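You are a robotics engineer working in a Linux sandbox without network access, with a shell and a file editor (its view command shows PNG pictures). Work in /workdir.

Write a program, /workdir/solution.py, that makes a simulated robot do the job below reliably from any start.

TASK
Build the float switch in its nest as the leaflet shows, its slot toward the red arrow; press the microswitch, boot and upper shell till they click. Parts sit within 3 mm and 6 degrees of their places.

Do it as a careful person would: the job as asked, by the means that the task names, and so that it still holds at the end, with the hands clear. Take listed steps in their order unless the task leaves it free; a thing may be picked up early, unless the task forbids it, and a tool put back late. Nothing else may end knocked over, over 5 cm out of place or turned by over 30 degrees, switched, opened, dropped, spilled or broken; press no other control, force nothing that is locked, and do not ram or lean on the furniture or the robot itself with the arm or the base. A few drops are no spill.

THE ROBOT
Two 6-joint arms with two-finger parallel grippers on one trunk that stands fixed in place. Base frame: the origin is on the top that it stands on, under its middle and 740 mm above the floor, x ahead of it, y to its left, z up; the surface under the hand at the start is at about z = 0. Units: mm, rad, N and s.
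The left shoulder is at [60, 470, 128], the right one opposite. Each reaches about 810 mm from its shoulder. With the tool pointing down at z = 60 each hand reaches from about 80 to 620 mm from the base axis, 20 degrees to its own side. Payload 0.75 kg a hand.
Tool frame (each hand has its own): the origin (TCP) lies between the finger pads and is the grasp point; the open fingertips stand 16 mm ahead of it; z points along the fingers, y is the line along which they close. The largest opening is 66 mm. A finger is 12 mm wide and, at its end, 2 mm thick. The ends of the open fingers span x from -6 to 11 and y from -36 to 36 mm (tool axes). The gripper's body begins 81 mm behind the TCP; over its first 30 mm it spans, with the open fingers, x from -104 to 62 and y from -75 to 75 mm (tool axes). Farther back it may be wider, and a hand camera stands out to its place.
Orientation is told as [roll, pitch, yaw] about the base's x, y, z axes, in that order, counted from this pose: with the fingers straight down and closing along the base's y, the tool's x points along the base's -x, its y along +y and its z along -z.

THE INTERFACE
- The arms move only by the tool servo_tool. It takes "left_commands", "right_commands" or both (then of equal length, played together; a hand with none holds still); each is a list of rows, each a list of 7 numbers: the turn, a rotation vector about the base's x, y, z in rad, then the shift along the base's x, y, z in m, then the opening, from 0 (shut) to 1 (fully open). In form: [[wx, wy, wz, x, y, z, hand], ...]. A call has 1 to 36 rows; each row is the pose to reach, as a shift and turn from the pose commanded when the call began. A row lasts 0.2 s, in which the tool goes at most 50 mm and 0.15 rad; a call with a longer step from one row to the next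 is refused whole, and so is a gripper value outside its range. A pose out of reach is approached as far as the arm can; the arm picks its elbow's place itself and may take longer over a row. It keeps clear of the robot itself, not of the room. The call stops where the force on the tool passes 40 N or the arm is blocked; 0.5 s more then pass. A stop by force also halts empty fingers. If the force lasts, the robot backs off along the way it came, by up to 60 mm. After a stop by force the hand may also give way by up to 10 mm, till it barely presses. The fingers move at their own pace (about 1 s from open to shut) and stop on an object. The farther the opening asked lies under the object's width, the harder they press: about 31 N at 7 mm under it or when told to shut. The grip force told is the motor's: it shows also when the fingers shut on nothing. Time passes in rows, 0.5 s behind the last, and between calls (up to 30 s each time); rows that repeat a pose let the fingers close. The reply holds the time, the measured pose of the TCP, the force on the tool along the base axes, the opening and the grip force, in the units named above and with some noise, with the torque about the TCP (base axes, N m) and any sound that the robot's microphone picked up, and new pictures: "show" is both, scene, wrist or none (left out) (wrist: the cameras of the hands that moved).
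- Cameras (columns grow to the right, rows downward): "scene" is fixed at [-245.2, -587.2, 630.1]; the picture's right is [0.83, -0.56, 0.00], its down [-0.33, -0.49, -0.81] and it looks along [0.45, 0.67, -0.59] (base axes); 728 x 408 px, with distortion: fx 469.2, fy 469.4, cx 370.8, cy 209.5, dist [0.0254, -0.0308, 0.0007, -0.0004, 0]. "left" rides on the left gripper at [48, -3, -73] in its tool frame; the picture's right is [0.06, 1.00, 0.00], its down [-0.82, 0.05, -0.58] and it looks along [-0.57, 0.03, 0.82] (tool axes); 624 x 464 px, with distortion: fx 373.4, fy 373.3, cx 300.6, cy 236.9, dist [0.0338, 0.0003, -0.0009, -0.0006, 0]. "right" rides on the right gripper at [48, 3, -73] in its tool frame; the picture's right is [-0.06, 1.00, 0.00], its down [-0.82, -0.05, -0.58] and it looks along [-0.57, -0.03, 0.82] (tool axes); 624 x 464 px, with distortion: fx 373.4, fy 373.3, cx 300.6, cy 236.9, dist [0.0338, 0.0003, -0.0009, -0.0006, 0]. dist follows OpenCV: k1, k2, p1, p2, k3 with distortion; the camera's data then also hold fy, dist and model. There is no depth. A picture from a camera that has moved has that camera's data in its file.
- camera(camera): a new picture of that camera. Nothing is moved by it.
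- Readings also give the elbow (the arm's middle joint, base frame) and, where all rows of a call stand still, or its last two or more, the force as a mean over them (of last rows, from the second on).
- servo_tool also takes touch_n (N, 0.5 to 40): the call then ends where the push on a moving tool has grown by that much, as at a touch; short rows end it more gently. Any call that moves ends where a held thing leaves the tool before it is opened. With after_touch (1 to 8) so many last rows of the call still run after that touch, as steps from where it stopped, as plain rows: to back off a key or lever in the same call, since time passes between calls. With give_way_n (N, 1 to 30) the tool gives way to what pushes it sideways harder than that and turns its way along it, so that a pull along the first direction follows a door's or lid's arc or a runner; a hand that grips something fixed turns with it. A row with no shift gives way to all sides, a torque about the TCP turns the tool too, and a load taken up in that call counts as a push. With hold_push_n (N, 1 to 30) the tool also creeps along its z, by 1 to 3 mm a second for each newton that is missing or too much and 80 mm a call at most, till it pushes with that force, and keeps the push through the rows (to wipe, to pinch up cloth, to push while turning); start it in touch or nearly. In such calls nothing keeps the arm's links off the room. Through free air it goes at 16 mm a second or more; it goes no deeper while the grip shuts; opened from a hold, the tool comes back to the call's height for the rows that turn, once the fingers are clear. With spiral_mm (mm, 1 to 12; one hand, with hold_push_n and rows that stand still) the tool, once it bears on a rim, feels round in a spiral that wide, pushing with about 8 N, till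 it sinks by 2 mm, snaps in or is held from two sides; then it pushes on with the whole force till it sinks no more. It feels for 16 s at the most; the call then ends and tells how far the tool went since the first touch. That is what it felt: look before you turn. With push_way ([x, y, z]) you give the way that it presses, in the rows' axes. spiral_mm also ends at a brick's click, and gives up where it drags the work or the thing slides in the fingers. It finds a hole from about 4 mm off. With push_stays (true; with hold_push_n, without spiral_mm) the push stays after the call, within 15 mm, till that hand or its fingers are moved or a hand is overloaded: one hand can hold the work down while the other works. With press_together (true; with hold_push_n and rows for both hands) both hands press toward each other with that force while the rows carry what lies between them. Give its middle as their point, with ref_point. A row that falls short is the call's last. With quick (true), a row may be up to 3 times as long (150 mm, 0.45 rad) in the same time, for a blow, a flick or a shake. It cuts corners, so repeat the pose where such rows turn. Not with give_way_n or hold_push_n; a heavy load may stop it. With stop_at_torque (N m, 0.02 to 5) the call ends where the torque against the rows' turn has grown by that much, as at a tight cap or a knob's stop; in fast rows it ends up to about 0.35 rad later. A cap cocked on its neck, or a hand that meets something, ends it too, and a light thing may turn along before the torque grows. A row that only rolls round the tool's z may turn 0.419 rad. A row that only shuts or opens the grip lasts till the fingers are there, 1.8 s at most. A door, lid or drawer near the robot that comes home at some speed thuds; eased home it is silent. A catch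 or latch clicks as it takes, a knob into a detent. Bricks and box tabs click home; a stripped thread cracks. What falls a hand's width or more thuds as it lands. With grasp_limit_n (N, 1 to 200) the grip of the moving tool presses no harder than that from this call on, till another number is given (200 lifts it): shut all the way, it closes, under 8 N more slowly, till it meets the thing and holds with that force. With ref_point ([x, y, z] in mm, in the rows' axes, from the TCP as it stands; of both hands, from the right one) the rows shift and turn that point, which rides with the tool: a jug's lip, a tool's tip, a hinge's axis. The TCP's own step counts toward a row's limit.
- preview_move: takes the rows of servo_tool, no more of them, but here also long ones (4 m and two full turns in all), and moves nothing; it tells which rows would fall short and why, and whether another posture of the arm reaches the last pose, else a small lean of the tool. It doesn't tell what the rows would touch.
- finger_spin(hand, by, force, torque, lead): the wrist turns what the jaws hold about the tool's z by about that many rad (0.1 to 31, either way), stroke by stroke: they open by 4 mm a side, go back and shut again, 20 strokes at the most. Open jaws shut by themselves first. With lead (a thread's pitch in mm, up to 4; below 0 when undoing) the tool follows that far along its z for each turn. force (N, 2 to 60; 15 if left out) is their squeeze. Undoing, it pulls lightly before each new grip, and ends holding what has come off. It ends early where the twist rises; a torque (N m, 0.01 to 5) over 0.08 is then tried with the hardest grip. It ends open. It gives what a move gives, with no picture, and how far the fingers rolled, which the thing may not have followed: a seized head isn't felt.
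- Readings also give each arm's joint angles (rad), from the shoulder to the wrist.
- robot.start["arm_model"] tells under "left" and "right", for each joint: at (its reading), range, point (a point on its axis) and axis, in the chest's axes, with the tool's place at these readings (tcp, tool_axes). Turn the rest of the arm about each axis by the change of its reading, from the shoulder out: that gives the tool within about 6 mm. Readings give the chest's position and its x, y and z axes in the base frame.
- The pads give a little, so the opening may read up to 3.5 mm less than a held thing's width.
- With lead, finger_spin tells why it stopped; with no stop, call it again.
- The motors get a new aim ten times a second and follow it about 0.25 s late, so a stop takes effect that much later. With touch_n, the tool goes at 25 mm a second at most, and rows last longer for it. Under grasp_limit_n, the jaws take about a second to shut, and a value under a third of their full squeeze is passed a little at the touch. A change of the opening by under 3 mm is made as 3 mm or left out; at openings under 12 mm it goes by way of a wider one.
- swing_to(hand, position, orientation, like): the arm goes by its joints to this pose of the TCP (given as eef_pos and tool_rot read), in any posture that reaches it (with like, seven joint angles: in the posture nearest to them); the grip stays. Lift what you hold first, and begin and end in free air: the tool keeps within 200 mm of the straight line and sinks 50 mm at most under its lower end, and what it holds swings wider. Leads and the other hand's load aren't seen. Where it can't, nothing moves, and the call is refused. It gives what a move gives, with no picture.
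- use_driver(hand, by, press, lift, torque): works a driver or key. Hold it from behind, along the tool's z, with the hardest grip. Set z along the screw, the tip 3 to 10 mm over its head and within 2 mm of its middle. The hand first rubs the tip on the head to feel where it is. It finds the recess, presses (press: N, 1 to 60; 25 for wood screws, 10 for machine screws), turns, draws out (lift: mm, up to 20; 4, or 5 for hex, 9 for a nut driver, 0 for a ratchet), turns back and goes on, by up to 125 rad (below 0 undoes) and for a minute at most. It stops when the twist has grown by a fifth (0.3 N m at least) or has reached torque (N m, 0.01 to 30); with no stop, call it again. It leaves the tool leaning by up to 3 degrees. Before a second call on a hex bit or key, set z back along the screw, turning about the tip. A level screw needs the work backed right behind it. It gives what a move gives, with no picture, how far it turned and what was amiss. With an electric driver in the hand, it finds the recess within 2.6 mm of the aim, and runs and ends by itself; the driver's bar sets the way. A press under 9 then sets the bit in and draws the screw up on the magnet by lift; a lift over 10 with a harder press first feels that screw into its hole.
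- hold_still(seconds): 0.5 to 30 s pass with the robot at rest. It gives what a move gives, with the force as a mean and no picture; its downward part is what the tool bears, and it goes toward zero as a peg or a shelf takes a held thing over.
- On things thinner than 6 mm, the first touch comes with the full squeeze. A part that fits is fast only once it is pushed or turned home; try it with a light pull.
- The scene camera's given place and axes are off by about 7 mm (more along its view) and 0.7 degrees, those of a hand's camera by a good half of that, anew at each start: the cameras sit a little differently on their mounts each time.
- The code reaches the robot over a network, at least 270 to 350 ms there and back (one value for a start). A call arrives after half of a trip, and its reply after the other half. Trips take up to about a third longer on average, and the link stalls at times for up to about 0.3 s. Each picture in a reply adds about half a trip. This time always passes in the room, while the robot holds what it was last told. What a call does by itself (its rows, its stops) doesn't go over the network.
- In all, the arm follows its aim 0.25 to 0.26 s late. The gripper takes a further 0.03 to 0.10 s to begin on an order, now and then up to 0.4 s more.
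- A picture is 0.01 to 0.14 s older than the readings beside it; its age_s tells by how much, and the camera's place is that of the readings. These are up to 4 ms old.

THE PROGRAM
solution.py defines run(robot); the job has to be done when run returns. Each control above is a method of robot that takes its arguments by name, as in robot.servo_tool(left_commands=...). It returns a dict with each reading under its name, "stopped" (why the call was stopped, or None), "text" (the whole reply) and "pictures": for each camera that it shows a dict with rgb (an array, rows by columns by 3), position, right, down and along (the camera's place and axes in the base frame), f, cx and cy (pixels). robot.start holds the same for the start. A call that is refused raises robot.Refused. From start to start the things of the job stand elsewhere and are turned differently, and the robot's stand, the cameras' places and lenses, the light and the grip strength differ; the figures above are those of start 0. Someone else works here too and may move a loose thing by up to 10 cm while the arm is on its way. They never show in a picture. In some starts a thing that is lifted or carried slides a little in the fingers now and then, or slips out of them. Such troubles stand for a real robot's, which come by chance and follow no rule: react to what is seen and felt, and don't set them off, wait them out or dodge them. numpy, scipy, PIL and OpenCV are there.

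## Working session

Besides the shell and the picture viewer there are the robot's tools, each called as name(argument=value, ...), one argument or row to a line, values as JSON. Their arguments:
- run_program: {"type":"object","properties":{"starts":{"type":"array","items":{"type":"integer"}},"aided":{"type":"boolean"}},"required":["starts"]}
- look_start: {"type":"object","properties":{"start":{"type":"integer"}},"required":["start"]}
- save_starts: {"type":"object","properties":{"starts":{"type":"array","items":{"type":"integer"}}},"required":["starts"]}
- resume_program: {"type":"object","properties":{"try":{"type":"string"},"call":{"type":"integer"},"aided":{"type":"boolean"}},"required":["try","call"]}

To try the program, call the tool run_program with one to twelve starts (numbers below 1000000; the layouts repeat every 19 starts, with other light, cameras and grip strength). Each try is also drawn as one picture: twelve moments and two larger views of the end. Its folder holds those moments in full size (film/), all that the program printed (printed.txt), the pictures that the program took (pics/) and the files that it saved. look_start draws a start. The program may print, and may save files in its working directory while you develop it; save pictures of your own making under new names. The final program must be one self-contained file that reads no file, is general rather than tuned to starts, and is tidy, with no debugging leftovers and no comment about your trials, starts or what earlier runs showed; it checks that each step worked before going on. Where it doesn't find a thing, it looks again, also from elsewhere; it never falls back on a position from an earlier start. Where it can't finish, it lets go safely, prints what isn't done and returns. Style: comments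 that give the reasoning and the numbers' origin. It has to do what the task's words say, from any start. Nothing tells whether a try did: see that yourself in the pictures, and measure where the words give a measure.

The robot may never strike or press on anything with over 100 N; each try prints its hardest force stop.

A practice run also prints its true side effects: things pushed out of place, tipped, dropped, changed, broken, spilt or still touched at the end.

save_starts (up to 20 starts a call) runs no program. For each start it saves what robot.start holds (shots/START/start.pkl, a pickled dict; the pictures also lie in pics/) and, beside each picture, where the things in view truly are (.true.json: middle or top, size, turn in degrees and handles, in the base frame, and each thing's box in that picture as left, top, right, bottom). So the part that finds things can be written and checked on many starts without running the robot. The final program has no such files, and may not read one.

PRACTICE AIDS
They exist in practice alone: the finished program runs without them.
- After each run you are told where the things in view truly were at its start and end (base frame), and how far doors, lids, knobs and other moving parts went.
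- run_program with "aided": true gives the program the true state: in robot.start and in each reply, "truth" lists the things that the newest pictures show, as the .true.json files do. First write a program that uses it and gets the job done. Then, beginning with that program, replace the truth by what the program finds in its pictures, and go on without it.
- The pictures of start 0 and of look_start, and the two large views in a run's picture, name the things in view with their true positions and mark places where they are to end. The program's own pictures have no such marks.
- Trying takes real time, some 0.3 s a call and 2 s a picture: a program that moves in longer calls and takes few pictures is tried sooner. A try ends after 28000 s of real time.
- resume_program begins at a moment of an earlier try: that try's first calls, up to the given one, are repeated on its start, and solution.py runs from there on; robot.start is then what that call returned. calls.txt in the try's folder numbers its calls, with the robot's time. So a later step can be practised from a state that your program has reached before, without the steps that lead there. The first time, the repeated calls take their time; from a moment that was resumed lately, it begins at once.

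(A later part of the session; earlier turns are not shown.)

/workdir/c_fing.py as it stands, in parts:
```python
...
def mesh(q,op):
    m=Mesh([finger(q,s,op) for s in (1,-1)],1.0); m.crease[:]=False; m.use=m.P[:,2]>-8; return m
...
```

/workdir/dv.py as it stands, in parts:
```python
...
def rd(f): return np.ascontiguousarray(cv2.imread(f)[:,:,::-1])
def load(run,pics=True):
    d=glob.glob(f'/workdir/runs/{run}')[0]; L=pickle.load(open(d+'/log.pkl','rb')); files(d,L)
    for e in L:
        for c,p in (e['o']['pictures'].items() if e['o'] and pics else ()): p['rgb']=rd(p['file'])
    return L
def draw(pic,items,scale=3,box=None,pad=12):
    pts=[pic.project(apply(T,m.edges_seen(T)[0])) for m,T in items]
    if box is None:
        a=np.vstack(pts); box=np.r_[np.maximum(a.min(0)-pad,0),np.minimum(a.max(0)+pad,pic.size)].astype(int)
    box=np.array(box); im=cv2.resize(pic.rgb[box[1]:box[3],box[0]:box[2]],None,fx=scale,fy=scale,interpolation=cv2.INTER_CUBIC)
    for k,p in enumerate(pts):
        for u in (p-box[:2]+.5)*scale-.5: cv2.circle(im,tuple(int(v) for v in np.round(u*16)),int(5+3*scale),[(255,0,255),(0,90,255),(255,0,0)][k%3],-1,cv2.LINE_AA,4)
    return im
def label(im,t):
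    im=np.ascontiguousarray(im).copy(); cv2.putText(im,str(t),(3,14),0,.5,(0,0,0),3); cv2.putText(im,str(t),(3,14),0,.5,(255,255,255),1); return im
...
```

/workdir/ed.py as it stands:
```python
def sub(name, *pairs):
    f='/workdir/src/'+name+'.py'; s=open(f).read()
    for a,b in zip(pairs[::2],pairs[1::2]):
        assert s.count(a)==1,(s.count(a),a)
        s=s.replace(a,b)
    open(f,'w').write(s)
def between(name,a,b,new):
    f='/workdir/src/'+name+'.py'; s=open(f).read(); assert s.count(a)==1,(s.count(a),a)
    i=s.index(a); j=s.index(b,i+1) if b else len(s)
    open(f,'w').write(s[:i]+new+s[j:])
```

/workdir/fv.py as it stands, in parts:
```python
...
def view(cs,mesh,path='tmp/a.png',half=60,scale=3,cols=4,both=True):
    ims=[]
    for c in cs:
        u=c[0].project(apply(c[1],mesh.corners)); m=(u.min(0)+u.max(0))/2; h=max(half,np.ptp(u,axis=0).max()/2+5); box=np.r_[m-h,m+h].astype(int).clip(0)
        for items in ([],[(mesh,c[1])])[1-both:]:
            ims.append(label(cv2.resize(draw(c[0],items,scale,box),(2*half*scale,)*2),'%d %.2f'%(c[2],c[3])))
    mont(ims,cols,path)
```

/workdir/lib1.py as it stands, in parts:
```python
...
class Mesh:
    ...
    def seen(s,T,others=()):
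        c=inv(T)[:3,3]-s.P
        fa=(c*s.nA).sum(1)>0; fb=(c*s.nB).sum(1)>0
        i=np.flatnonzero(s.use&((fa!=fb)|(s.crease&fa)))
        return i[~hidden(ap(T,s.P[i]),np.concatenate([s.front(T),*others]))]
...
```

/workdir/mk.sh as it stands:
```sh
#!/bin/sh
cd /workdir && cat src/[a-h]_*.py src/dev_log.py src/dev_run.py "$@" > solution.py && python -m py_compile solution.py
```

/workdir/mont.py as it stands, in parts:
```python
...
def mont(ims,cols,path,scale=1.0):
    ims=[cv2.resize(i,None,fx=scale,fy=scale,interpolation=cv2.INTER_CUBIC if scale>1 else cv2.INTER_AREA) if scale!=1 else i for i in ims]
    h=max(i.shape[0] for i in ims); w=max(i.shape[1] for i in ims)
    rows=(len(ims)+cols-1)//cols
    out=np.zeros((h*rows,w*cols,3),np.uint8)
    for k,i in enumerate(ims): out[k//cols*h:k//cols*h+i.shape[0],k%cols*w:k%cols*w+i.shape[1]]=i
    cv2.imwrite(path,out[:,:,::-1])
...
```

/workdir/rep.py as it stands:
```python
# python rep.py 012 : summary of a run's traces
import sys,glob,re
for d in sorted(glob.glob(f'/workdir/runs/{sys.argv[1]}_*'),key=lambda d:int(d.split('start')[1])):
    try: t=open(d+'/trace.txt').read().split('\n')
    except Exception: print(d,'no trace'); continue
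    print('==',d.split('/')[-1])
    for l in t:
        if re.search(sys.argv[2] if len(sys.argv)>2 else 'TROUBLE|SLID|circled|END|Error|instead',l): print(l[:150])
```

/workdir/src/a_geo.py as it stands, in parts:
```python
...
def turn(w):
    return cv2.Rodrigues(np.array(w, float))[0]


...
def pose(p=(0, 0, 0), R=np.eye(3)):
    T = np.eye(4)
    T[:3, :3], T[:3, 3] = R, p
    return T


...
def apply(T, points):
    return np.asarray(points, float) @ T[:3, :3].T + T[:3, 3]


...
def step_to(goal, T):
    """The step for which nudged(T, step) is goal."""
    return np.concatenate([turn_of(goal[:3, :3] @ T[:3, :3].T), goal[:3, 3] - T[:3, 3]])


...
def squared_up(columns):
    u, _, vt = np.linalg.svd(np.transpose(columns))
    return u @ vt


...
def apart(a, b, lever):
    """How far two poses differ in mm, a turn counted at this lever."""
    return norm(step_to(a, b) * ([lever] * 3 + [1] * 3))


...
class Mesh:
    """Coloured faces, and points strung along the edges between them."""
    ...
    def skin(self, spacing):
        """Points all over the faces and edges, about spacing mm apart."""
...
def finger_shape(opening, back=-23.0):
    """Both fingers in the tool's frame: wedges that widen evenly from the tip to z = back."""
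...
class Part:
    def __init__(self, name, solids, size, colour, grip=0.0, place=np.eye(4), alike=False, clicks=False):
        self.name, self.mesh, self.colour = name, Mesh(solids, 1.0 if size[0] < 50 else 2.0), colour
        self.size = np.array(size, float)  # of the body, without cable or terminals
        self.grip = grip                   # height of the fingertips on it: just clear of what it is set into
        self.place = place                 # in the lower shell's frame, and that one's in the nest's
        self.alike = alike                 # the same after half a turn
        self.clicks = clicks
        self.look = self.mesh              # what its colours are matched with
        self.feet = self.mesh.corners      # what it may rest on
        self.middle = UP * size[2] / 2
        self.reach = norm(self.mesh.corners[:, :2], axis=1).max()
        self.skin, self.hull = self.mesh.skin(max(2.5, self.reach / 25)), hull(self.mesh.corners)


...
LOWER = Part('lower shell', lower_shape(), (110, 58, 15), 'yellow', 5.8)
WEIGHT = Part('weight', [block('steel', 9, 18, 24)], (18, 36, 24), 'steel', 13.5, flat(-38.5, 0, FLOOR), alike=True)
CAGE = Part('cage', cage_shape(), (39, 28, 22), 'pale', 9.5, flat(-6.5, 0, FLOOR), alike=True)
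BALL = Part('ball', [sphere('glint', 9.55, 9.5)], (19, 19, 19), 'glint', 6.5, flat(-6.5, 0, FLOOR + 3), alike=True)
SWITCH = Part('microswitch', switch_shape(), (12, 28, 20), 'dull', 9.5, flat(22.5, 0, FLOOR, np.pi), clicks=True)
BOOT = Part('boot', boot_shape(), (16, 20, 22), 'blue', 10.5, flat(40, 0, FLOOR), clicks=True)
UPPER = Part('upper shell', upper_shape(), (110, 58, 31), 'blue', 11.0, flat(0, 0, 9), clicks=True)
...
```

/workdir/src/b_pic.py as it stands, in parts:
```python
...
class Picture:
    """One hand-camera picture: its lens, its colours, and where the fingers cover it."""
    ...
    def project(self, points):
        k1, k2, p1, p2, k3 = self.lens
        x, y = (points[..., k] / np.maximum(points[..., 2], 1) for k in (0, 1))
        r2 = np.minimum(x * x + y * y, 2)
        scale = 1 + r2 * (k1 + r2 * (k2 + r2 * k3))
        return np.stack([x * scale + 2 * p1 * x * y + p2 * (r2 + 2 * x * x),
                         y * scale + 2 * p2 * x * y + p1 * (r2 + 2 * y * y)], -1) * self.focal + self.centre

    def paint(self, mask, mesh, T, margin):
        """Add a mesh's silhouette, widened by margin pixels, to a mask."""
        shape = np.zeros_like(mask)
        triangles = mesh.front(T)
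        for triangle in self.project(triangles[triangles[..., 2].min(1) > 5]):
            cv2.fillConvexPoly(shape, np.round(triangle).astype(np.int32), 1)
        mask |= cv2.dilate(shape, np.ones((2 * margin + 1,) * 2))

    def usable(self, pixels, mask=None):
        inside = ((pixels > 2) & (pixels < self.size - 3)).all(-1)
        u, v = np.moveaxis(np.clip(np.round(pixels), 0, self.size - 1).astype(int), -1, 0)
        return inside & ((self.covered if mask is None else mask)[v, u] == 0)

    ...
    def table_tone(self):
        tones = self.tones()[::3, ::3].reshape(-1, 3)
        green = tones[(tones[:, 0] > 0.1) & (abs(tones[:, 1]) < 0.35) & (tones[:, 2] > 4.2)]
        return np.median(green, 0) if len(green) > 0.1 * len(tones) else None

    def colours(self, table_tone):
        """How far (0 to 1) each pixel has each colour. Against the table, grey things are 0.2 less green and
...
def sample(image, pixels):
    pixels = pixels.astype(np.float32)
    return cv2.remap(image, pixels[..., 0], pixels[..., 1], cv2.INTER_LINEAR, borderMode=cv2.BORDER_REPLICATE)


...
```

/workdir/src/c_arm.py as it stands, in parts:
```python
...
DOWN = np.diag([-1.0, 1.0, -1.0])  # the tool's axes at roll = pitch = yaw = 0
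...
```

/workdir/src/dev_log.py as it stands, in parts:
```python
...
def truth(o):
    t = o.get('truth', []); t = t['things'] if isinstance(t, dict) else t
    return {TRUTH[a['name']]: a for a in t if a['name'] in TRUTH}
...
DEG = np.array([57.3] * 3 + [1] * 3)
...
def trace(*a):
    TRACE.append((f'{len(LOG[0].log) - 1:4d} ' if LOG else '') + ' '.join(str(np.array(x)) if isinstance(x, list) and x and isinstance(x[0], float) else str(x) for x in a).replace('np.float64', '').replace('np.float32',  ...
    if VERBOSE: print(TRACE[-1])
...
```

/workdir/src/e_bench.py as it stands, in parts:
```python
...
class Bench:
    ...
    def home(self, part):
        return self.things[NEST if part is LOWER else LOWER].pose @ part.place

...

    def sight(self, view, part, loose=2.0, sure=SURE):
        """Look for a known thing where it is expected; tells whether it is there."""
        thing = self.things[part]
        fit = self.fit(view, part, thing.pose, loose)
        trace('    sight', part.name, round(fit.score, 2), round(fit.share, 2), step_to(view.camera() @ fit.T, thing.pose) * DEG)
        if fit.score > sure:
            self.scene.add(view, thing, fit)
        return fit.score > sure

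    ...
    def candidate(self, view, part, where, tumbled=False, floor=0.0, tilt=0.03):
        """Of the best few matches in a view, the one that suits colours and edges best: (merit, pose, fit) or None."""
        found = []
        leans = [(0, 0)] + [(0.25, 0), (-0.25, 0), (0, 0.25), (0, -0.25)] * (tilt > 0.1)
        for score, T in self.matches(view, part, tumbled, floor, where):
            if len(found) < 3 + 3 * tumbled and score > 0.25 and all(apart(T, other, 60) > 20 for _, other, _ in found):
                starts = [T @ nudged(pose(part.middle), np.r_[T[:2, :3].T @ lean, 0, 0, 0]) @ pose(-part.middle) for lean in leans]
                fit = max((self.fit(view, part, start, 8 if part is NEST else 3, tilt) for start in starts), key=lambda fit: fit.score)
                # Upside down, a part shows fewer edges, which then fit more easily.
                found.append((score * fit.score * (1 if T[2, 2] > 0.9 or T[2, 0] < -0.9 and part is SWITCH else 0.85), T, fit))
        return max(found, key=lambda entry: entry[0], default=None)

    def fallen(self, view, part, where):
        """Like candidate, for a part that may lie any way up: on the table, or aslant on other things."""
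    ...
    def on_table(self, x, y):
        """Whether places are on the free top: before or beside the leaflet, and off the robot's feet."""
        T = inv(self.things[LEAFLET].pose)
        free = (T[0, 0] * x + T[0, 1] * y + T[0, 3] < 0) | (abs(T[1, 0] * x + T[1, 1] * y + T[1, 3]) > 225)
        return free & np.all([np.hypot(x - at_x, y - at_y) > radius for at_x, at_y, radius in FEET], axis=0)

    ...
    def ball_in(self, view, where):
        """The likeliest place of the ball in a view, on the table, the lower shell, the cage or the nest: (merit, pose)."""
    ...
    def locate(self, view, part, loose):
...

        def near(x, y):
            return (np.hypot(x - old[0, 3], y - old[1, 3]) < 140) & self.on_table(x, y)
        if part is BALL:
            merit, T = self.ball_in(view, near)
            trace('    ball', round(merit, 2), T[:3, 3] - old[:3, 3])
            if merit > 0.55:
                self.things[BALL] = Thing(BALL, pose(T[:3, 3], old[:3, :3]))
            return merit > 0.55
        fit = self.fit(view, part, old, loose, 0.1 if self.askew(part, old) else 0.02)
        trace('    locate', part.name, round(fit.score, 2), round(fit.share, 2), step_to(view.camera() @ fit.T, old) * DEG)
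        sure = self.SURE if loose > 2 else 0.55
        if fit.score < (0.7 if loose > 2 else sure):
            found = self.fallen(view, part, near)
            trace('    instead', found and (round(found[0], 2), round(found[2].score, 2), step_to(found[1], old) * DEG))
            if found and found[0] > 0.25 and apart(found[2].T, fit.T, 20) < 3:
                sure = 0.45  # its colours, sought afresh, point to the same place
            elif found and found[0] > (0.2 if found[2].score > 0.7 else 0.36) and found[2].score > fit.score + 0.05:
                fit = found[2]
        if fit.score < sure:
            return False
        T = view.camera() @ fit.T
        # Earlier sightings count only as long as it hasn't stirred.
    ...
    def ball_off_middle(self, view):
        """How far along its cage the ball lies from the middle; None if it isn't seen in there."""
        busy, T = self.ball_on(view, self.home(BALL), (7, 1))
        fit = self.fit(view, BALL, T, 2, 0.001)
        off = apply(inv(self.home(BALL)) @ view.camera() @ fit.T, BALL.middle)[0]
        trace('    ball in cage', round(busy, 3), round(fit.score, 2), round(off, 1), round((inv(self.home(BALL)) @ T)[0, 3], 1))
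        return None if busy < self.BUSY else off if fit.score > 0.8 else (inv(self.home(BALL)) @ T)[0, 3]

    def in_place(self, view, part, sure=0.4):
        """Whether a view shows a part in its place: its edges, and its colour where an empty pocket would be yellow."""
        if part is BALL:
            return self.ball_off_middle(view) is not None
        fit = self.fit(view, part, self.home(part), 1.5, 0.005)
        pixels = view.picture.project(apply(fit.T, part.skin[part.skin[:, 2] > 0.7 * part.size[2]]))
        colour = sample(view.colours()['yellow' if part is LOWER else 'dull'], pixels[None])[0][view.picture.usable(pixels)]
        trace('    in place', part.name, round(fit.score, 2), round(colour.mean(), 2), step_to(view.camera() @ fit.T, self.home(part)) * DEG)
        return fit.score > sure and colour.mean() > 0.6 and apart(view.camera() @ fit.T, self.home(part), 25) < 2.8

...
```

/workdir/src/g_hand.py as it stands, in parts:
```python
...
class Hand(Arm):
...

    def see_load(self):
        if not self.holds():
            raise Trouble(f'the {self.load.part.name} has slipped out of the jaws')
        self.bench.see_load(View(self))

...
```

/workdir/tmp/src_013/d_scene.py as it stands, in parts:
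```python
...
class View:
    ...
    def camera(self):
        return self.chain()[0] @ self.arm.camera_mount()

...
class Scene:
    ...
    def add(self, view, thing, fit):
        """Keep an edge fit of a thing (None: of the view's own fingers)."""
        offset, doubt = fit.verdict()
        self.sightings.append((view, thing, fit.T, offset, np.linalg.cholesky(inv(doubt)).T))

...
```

```bash
cd /workdir && python - <<'E'
from dv import *
L=load('019_start33',False); ims=[]
for i in (75,102,104,105,108,124):
    c,p=list(L[i]['o']['pictures'].items())[0]; p['rgb']=rd(p['file']); P=Picture(p)
    fs=sorted([f for f in L[i]['fits'] if f[0]=='weight'],key=lambda f:-f[2])
    items=[(WEIGHT.mesh,L[i]['fits'][0][1]),(WEIGHT.mesh,fs[0][1])]
    ims.append(label(draw(P,items,1,(0,0,624,400)),f'{i} {fs[0][2]:.2f}'))
mont(ims,3,'tmp/a.png')
E
awk '$1>=135 && $1<=176' runs/019_start33/trace.txt | grep -v sight | cut -c1-140 | tail -45
```

```text
 135     in place weight 0.7 0.0 [-0.  -0.  -0.1 -1.8  0.5 -0.3]
 135     locate weight 0.69 1.0 [-0.5 -0.1 -1.9 -0.3 -0.1 -0. ]
 135     instead None
 135     ball 0.81 [-0.  0.  0.]
 135 MOVE weight left into nest tilt 15 cost 4.8 at [283.6 -39.9  37.4]
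 137     locate weight 0.26 1.0 [6.9 1.5 4.1 2.3 1.4 3.4]
 137     instead None
 137 TROUBLE the weight is not to be seen where it was
 139     in place weight 0.46 0.0 [-0.   0.   0.2  0.7  0.4  0.4]
 139     locate weight 0.56 1.0 [-0.3 -2.7  2.7  3.7 -0.3 -7.3]
 139     instead None
 141     in place weight 0.59 0.0 [ 0.  -0.  -0.4 -1.4  0.3 -0.3]
 141     locate weight 0.6 1.0 [ 0.3 -0.1  0.  -0.1  0.1  0. ]
 141     instead None
 142     in place weight 0.33 0.23 [-0.  -0.1 -0.7 -0.   1.1  0.6]
 142     locate weight 0.24 1.0 [  8.8  -4.3  -4.4  -8.5 -10.4   9. ]
 142     instead None
 159   found weight 0.75 0.83 [392.1  60.9   0. ] [0. 0. 1.] [0.2] []
 159 MOVE weight left into nest tilt 0 cost 2.8 at [393.4  59.9   0. ]
 160     locate weight 0.75 1.0 [ 0.2  0.6 -0.6 -1.  -1.2  0.4]
 160    off [ -0.    0.1  -0.9  -0.9  -1.8 -48.8]
 161     locate weight 0.7 1.0 [ 0.4  0.6  0.1 -0.2 -0.2  0.1]
 161    off [ -0.   -0.1   0.3  -0.4  -0.3 -22.7]
 162     locate weight 0.7 1.0 [-0.1  0.1  0.2  0.1 -0.  -0.7]
 162    off [ 0.   0.2  0.  -1.   0.  -7.3]
 163    grip [ 0.   0.   0.2 -0.1  0.5  0.7]
 164    closed 35.2 36.0 32.9
 165     load 0.78 0.68 [ 0.1 -0.5 -0.1  0.4 -0.   0.2] [ 0.  -0.4 -0.   0.4 -0.   0.3] 
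 166     load 0.79 0.69 [ 0.1 -0.6 -0.   0.5  0.   0.2] [ 0.  -0.5 -0.   0.5  0.   0.3] 
 166    hover 32 [-0.  -0.  -0.1  0.7  1.  32.5]
 167     load 0.78 0.7 [ 0.1 -0.4  0.   0.6  0.   0.1] [ 0.  -0.3  0.   0.6  0.   0.2] 
 167    hover 13 [ 0.3  0.3 -0.2 -0.3 -0.   9.9]
 168     load 0.73 0.53 [ 0.1 -0.3  0.   0.6  0.   0.3] [ 0.1 -0.2  0.   0.6  0.   0.3] 
 168    hover 8 [ 0.2  0.2  0.1 -0.5  1.1  3.7]
 169     load 0.73 0.66 [ 0.   0.4  0.   1.1 -0.1 -0.1] [ 0.   0.3  0.   0.9 -0.1  0.2] 
 169    hover 8 [ 0.7  0.1 -0.1 -1.6  0.3  8.2]
 170     load 0.73 0.7 [ 0.1 -0.3 -0.   0.6 -0.   0.2] [ 0.  -0.3 -0.   0.6 -0.   0.3] 
 170    hover 8 [-0.5 -0.  -0.1  0.1 -1.5  7.2]
 171     load 0.74 0.69 [ 0.   1.  -0.   1.3 -0.2 -0.2] [ 0.   0.7 -0.   1.1 -0.1  0.3] 
 171    hover 8 [ 0.8  0.  -0.1  0.1 -0.2  7.5]
 172    down [-0.2 -0.4 -0.1  0.9 -0.9  4.7] [  9.3 -18.4   6.2] 
 173    circled [-0.2  0.  -0.2  0.6 -0.1  1.1] [  8.5 -18.3   0. ] 
 174    down [-0.1 -0.1 -0.   1.1  0.4  1.8] [ 2.3 -6.1 -1. ] 
 175    press 4 [-0.3 -0.2 -0.1  0.6  0.1  0.8] [-1.2  4.   6.4] 
 176    relaxed [ 0.2  0.  -0.  -0.1  1.8  0.5] [ 1.7 -0.8  3.9] 
```

View /workdir/tmp/a.png

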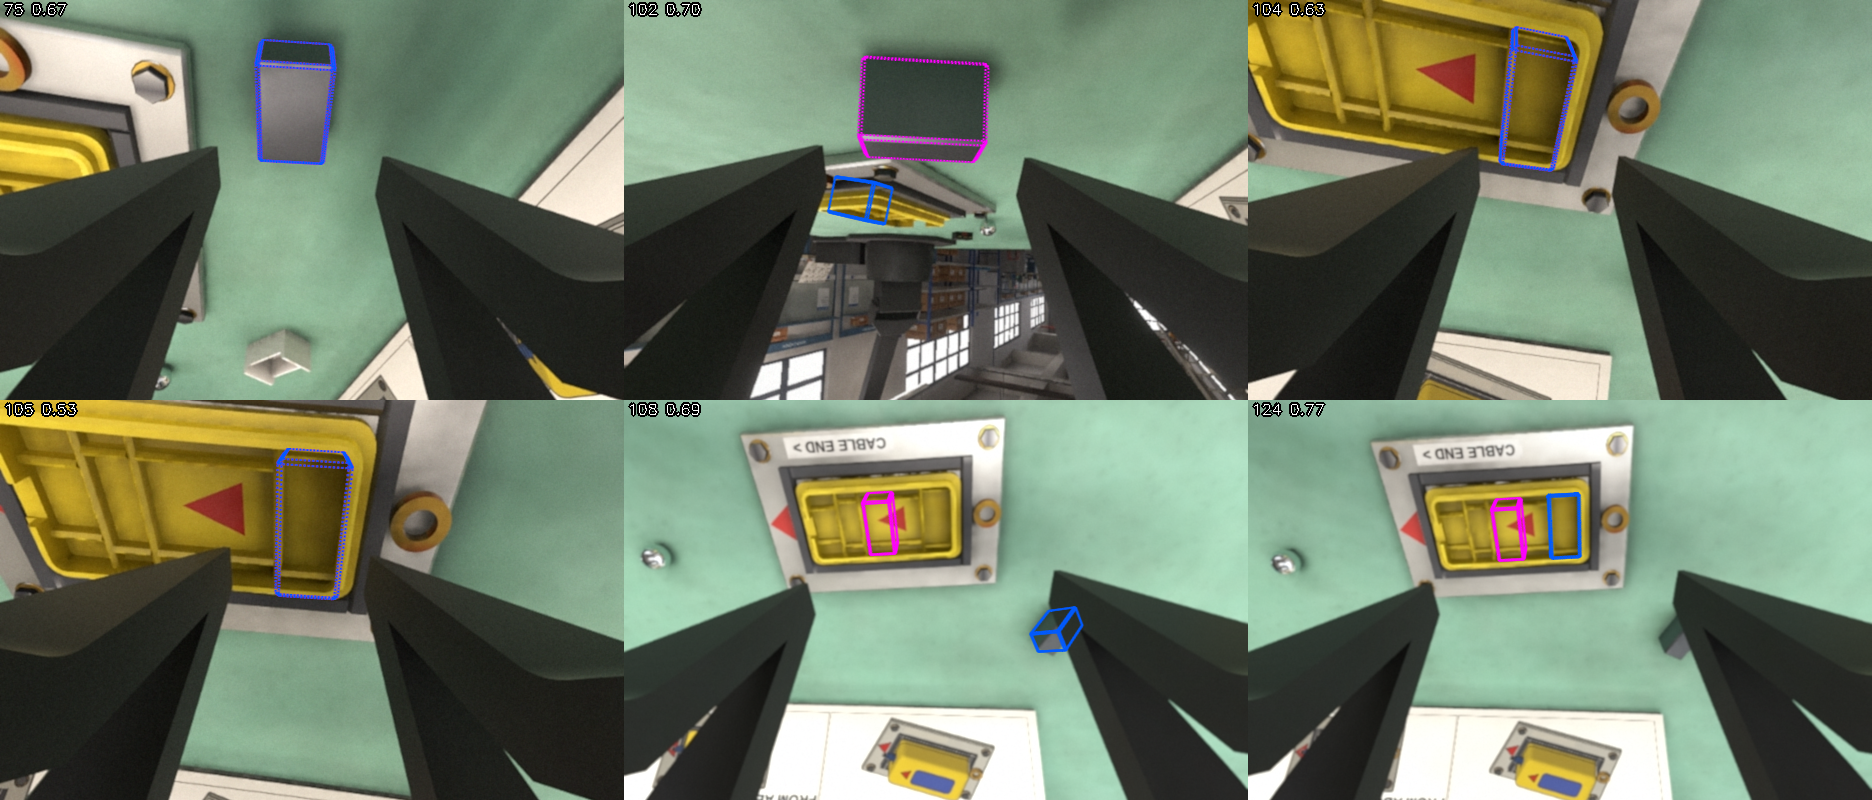

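```bash
cd /workdir && cat > cstat.py <<'E'
from dv import *
TONES={LOWER:['yellow','red'],UPPER:['yellow','red','blue'],BOOT:['blue','dull'],WEIGHT:['dull'],CAGE:['dull'],SWITCH:['dull','red','brass']}
rows=[]
for d in sorted(glob.glob(f'/workdir/runs/{sys.argv[1]}_*')):
    L=load(d.split('/')[-1],False); tone={}
    for e in L:
        if not e['o'] or not e['o']['pictures'] or not e.get('fits') or e['i']<39: continue
        side=[c for c in e['o']['pictures'] if c!='scene'][0]
        p=e['o']['pictures'][side]; p['rgb']=rd(p['file']); P=Picture(p); t=P.table_tone(); tone[side]=t if t is not None else tone.get(side)
        if tone[side] is None: continue
        o=e['o']; cam=pose(p['position'],squared_up([p[k] for k in ('right','down','along')])); tr=truth(o)
        r,pi,y=o[side+'_tool_rot']; tool=pose(o[side+'_eef_pos'],turn([0,0,y])@turn([0,pi,0])@turn([r,0,0])@DOWN)
        P.paint(P.covered,Mesh(finger_shape(max(o[side+'_opening'],0),-55),30),inv(cam)@tool,10)
        C=P.colours(tone[side]); seen=set()
        for n,T,s in sorted(e['fits'],key=lambda f:-f[2]):
            part=next((q for q in TONES if q.name==n),None)
            if not part or s<.55 or n not in e['tag'] or o[side+'_grip_force']>5: continue
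            W=cam@T; mid=apply(W,part.middle); k=(n,*np.round(mid[:2]/25))
            if k in seen: continue
            seen.add(k); h=apply(W,part.skin)[:,2]; px=P.project(apply(T,part.skin[h>h.max()-.3*np.ptp(h)])); u=P.usable(px)
            if u.sum()<3: continue
            c=sample(np.max([C[a] for a in TONES[part]],axis=0),px[None])[0][u].mean()
            ok=part in tr and norm((mid-tr[part]['centre'])[:2])<22+.04*T[2,3] and abs(mid[2]-tr[part]['centre'][2])<22
            rows.append((n,ok,round(float(c),2),round(s,2),d.split('/')[-1],e['i']))
        p['rgb']=None
for n in {r[0] for r in rows}:
    g=sorted((r for r in rows if r[0]==n and r[1]),key=lambda r:r[2]); b=sorted((r for r in rows if r[0]==n and not r[1]),key=lambda r:-r[2])
    print(n,len(g),'true low',[r[2:] for r in g[:5]],'\n    false',len(b),[r[2:] for r in b[:6]])
E
(python cstat.py 019 > tmp/c19.txt 2>&1 & python cstat.py '01[24]' > tmp/c14.txt 2>&1; wait); cat tmp/c19.txt tmp/c14.txt
```

```text
weight 80 true low [(0.59, 0.63, '019_start33', 60), (0.64, 0.72, '019_start25', 65), (0.66, 0.87, '019_start26', 80), (0.67, 0.88, '019_start26', 69), (0.69, 0.81, '019_start26', 70)] 
    false 16 [(0.81, 0.6, '019_start27', 87), (0.04, 0.56, '019_start33', 131), (0.01, 0.63, '019_start33', 104), (0.01, 0.56, '019_start33', 122), (0.0, 0.7, '019_start33', 102), (0.0, 0.59, '019_start33', 107)]
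microswitch 128 true low [(0.69, 0.83, '019_start25', 148), (0.69, 0.81, '019_start32', 134), (0.7, 0.81, '019_start20', 111), (0.71, 0.84, '019_start32', 135), (0.71, 0.8, '019_start34', 124)] 
    false 0 []
cage 73 true low [(0.83, 0.75, '019_start23', 84), (0.87, 0.71, '019_start22', 87), (0.87, 0.77, '019_start25', 83), (0.87, 0.8, '019_start31', 84), (0.87, 0.86, '019_start32', 84)] 
    false 3 [(0.93, 0.65, '019_start23', 85), (0.92, 0.71, '019_start23', 85), (0.82, 0.73, '019_start23', 97)]
lower shell 50 true low [(0.92, 0.66, '019_start22', 41), (0.93, 0.64, '019_start25', 41), (0.93, 0.68, '019_start29', 42), (0.94, 0.7, '019_start22', 40), (0.94, 0.68, '019_start24', 42)] 
    false 0 []
boot 36 true low [(0.92, 0.71, '019_start23', 184), (0.92, 0.7, '019_start25', 168), (0.92, 0.68, '019_start33', 251), (0.92, 0.7, '019_start34', 166), (0.93, 0.73, '019_start25', 167)] 
    false 0 []
upper shell 57 true low [(0.9, 0.99, '019_start33', 267), (0.91, 0.95, '019_start29', 170), (0.92, 0.89, '019_start20', 166), (0.92, 0.97, '019_start23', 203), (0.92, 0.92, '019_start25', 189)] 
    false 0 []
upper shell 115 true low [(0.77, 0.56, '014_start11', 200), (0.89, 0.98, '014_start30', 258), (0.9, 0.91, '012_start6', 258), (0.9, 0.93, '014_start21', 176), (0.9, 0.93, '014_start6', 183)] 
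    false 0 []
weight 164 true low [(0.52, 0.64, '012_start6', 148), (0.54, 0.73, '012_start6', 147), (0.56, 0.66, '012_start6', 149), (0.6, 0.75, '012_start13', 68), (0.6, 0.7, '012_start6', 116)] 
    false 8 [(0.85, 0.85, '014_start17', 76), (0.84, 0.66, '014_start17', 106), (0.83, 0.72, '014_start17', 102), (0.79, 0.62, '012_start14', 59), (0.79, 0.72, '014_start17', 105), (0.75, 0.58, '012_start14', 59)]
lower shell 119 true low [(0.86, 0.71, '014_start17', 39), (0.87, 0.67, '014_start8', 42), (0.9, 0.67, '014_start8', 41), (0.92, 0.75, '014_start21', 42), (0.93, 0.67, '012_start3', 41)] 
    false 0 []
boot 79 true low [(0.9, 0.71, '014_start28', 172), (0.91, 0.73, '012_start4', 196), (0.91, 0.71, '012_start6', 241), (0.91, 0.73, '014_start6', 155), (0.92, 0.73, '012_start5', 155)] 
    false 1 [(0.88, 0.66, '012_start5', 155)]
microswitch 244 true low [(0.7, 0.83, '012_start6', 207), (0.7, 0.8, '014_start16', 120), (0.7, 0.85, '014_start19', 123), (0.7, 0.83, '014_start21', 121), (0.7, 0.8, '014_start5', 164)] 
    false 0 []
cage 153 true low [(0.74, 0.82, '012_start4', 95), (0.83, 0.82, '012_start4', 96), (0.84, 0.81, '014_start30', 98), (0.84, 0.79, '014_start5', 112), (0.85, 0.87, '012_start13', 87)] 
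    false 42 [(1.0, 0.68, '012_start6', 118), (1.0, 0.58, '012_start6', 118), (1.0, 0.69, '012_start6', 132), (1.0, 0.85, '012_start8', 175), (1.0, 0.63, '012_start8', 186), (1.0, 0.57, '012_start8', 186)]
```

```bash
cd /workdir && python - <<'E'
from ed import *
sub('a_geo','''        self.look = self.mesh              # what its colours are matched with
''','''        self.look = self.mesh              # what its colours are matched with
        self.tones = {'dull' if name in ('steel', 'pale', 'glint') else name for name in self.mesh.colours if name}
''')
sub('e_bench','''    def sight(self, view, part, loose=2.0, sure=SURE):''','''    def trial_fit(self, view, part, T, loose, tilt):
        """Like fit, where the part may not be there: an empty pocket has a box's edges, too. The colours tell:
        a part's top has its own to over 50 % (the steel's sides mirror the table), the pocket to under 5 %."""
        fit = self.fit(view, part, T, loose, tilt)
        heights = apply(view.camera() @ fit.T, part.skin)[:, 2]
        pixels = view.picture.project(apply(fit.T, part.skin[heights > heights.max() - 0.3 * np.ptp(heights)]))
        own = np.max([sample(view.colours()[name], pixels[None])[0] for name in part.tones], axis=0)[view.picture.usable(pixels)]
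        fit.score *= own.sum() > 0.35 * len(own)
        return fit

    def sight(self, view, part, loose=2.0, sure=SURE):''',
'''fit = max((self.fit(view, part, start, 8''','''fit = max((self.trial_fit(view, part, start, 8''',
'''        def near(x, y):
            return (np.hypot(x - old[0, 3], y - old[1, 3]) < 140) & self.on_table(x, y)
        if part is BALL:
            merit, T = self.ball_in(view, near)''','''        def within(reach):
            return lambda x, y: (np.hypot(x - old[0, 3], y - old[1, 3]) < reach) & self.on_table(x, y)
        if part is BALL:
            merit, T = self.ball_in(view, within(140))''',
'''        fit = self.fit(view, part, old, loose, 0.1 if''','''        fit = self.trial_fit(view, part, old, loose, 0.1 if''',
'''            found = self.fallen(view, part, near)
''','''            # Where something much like it still lies, it can only have turned or tipped.
            found = self.fallen(view, part, within(40 if fit.score > 0.55 else 140))
''')
between('e_bench','''        """Whether a view shows a part in its place: its edges''','    def see_load','''        """Whether a view shows a part in its place."""
        if part is BALL:
            return self.ball_off_middle(view) is not None
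        fit = self.trial_fit(view, part, self.home(part), 1.5, 0.005)
        trace('    in place', part.name, round(fit.score, 2), step_to(view.camera() @ fit.T, self.home(part)) * DEG)
        return fit.score > sure and apart(view.camera() @ fit.T, self.home(part), 25) < 2.8

''')
E
./mk.sh; ls runs/019_start33/state_*; python rep.py '01[49]' 'in place' | awk '{print $1,$4,$5,$6,$7}' | grep -v "^==" | sort -k2,2 -k3,3n | awk '{a[$2]=a[$2]" "$3"/"$4"/"$5} END{for(k in a) print k, a[k]}' | cut -c1-900
```

```text
runs/019_start33/state_102_394.7.pkl
runs/019_start33/state_108_428.8.pkl
runs/019_start33/state_113_459.9.pkl
runs/019_start33/state_119_495.6.pkl
runs/019_start33/state_124_524.9.pkl
runs/019_start33/state_130_559.0.pkl
runs/019_start33/state_135_589.0.pkl
runs/019_start33/state_159_676.8.pkl
runs/019_start33/state_178_758.6.pkl
runs/019_start33/state_191_807.6.pkl
runs/019_start33/state_208_870.0.pkl
runs/019_start33/state_219_905.0.pkl
runs/019_start33/state_231_941.6.pkl
runs/019_start33/state_248_989.5.pkl
runs/019_start33/state_264_1034.8.pkl
runs/019_start33/state_276_1067.3.pkl
runs/019_start33/state_287_1103.2.pkl
runs/019_start33/state_38_130.2.pkl
runs/019_start33/state_57_216.7.pkl
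runs/019_start33/state_73_283.8.pkl
runs/019_start33/state_88_345.5.pkl
weight  0.33/0.23/[-0. 0.43/0.0/[-0. 0.45/0.0/[ 0.46/0.0/[-0. 0.46/0.0/[-0. 0.47/0.0/[-0. 0.49/0.0/[-0. 0.5/0.0/[-0.1 0.59/0.0/[ 0.59/0.0/[ 0.62/0.83/[ 0.63/0.0/[ 0.63/0.81/[-0.1 0.65/0.0/[ 0.65/0.67/[ 0.68/0.82/[-0.1 0.7/0.0/[-0. 0.7/0.79/[-0. 0.7/0.78/[-0. 0.71/0.0/[ 0.72/0.79/[-0.1 0.73/0.0/[-0. 0.73/0.77/[-0. 0.74/0.77/[ 0.74/0.75/[-0. 0.74/0.72/[ 0.75/0.73/[ 0.76/0.75/[-0. 0.76/0.72/[ 0.77/0.74/[ 0.77/0.74/[ 0.77/0.77/[-0. 0.77/0.79/[-0. 0.78/0.71/[ 0.78/0.73/[ 0.78/0.72/[-0. 0.78/0.73/[ 0.79/0.77/[ 0.79/0.7/[-0. 0.79/0.72/[
lower  shell/0.61/0.98 shell/0.75/0.98 shell/0.7/0.98 shell/0.78/0.97 shell/0.79/0.94 shell/0.67/0.99 shell/0.75/0.98 shell/0.7/0.98 shell/0.72/0.98 shell/0.69/0.97 shell/0.7/1.0 shell/0.74/0.97 shell/0.68/1.0 shell/0.76/0.98 shell/0.69/0.99 shell/0.7/0.97 shell/0.82/0.96 shell/0.66/0.98 shell/0.64/0.99 shell/0.74/0.99 shell/0.68/0.97 shell/0.74/0.97 shell/0.81/0.96 shell/0.79/1.0
cage  0.66/0.96/[ 0.77/0.92/[-0.1 0.78/0.97/[-0. 0.78/0.95/[-0.1 0.79/0.94/[-0.1 0.81/0.91/[-0.1 0.81/0.91/[-0.1 0.81/0.92/[-0. 0.81/0.91/[-0.1 0.82/0.92/[-0. 0.82/0.88/[-0.1 0.82/0.9/[ 0.82/0.95/[-0. 0.82/0.97/[-0. 0.83/0.91/[-0.1 0.83/0.95/[ 0.83/0.93/[-0. 0.83/0.94/[-0.1 0.83/0.97/[ 0.84/0.89/[ 0.84/0.93/[ 0.84/0.89/[-0.1 0.85/0.93/[-0. 0.85/0.96/[ 0.87/0.92/[ 0.87/0.91/[-0.1 0.89/0.93/[ 0.89/0.92/[
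```

resume_program(
  try="019_start33",
  call=88,
  aided=true,
)

```text
start 33: the program ran to its end; ended at 747 s after 142 calls; force stops 0; side effects: none; picture: runs/020_start33/film.png
truly, at the start (base frame, mm): lower float shell middle [264.0, 173.0, 8.0], turned 109.0 degrees; ballast weight middle [388.0, 3.0, 12.0], turned -12.0 degrees; ball cage middle [400.0, -200.0, 11.0], turned 49.0 degrees; steel ball middle [310.0, -255.0, 10.0], turned 37.0 degrees; microswitch middle [227.0, -383.0, 6.0], turned 54.0 degrees; cable boot middle [385.0, -369.0, 11.0], turned -137.0 degrees; upper float shell middle [96.0, -124.0, 16.0], turned 23.0 degrees; float switch leaflet middle [574.0, -166.0, 133.0], turned -95.0 degrees
truly, at the end (base frame, mm): lower float shell middle [290.0, -81.0, 16.0], turned -90.0 degrees; ballast weight middle [289.0, -41.0, 24.0], turned -90.0 degrees; ball cage middle [290.0, -74.0, 23.0], turned 90.0 degrees; steel ball middle [289.0, -74.0, 25.0], turned 126.0 degrees; cable boot middle [290.0, -131.0, 23.0], turned -90.0 degrees; upper float shell middle [290.0, -81.0, 33.0], turned -90.0 degrees; float switch leaflet middle [574.0, -166.0, 133.0], turned -95.0 degrees
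The float switch is built.
 142 END cpu 20 clock 747.0 pics 77
```

```bash
cd /workdir && cat mk.sh && wc -l src/*.py
```

```text
#!/bin/sh
cd /workdir && cat src/[a-h]_*.py src/dev_log.py src/dev_run.py "$@" > solution.py && python -m py_compile solution.py
   294 src/a_geo.py
   226 src/b_pic.py
   199 src/c_arm.py
   106 src/d_scene.py
    47 src/dev_log.py
    36 src/dev_run.py
   304 src/e_bench.py
   215 src/f_plan.py
   287 src/g_hand.py
   193 src/h_job.py
    59 src/x_data.py
  1966 total
```

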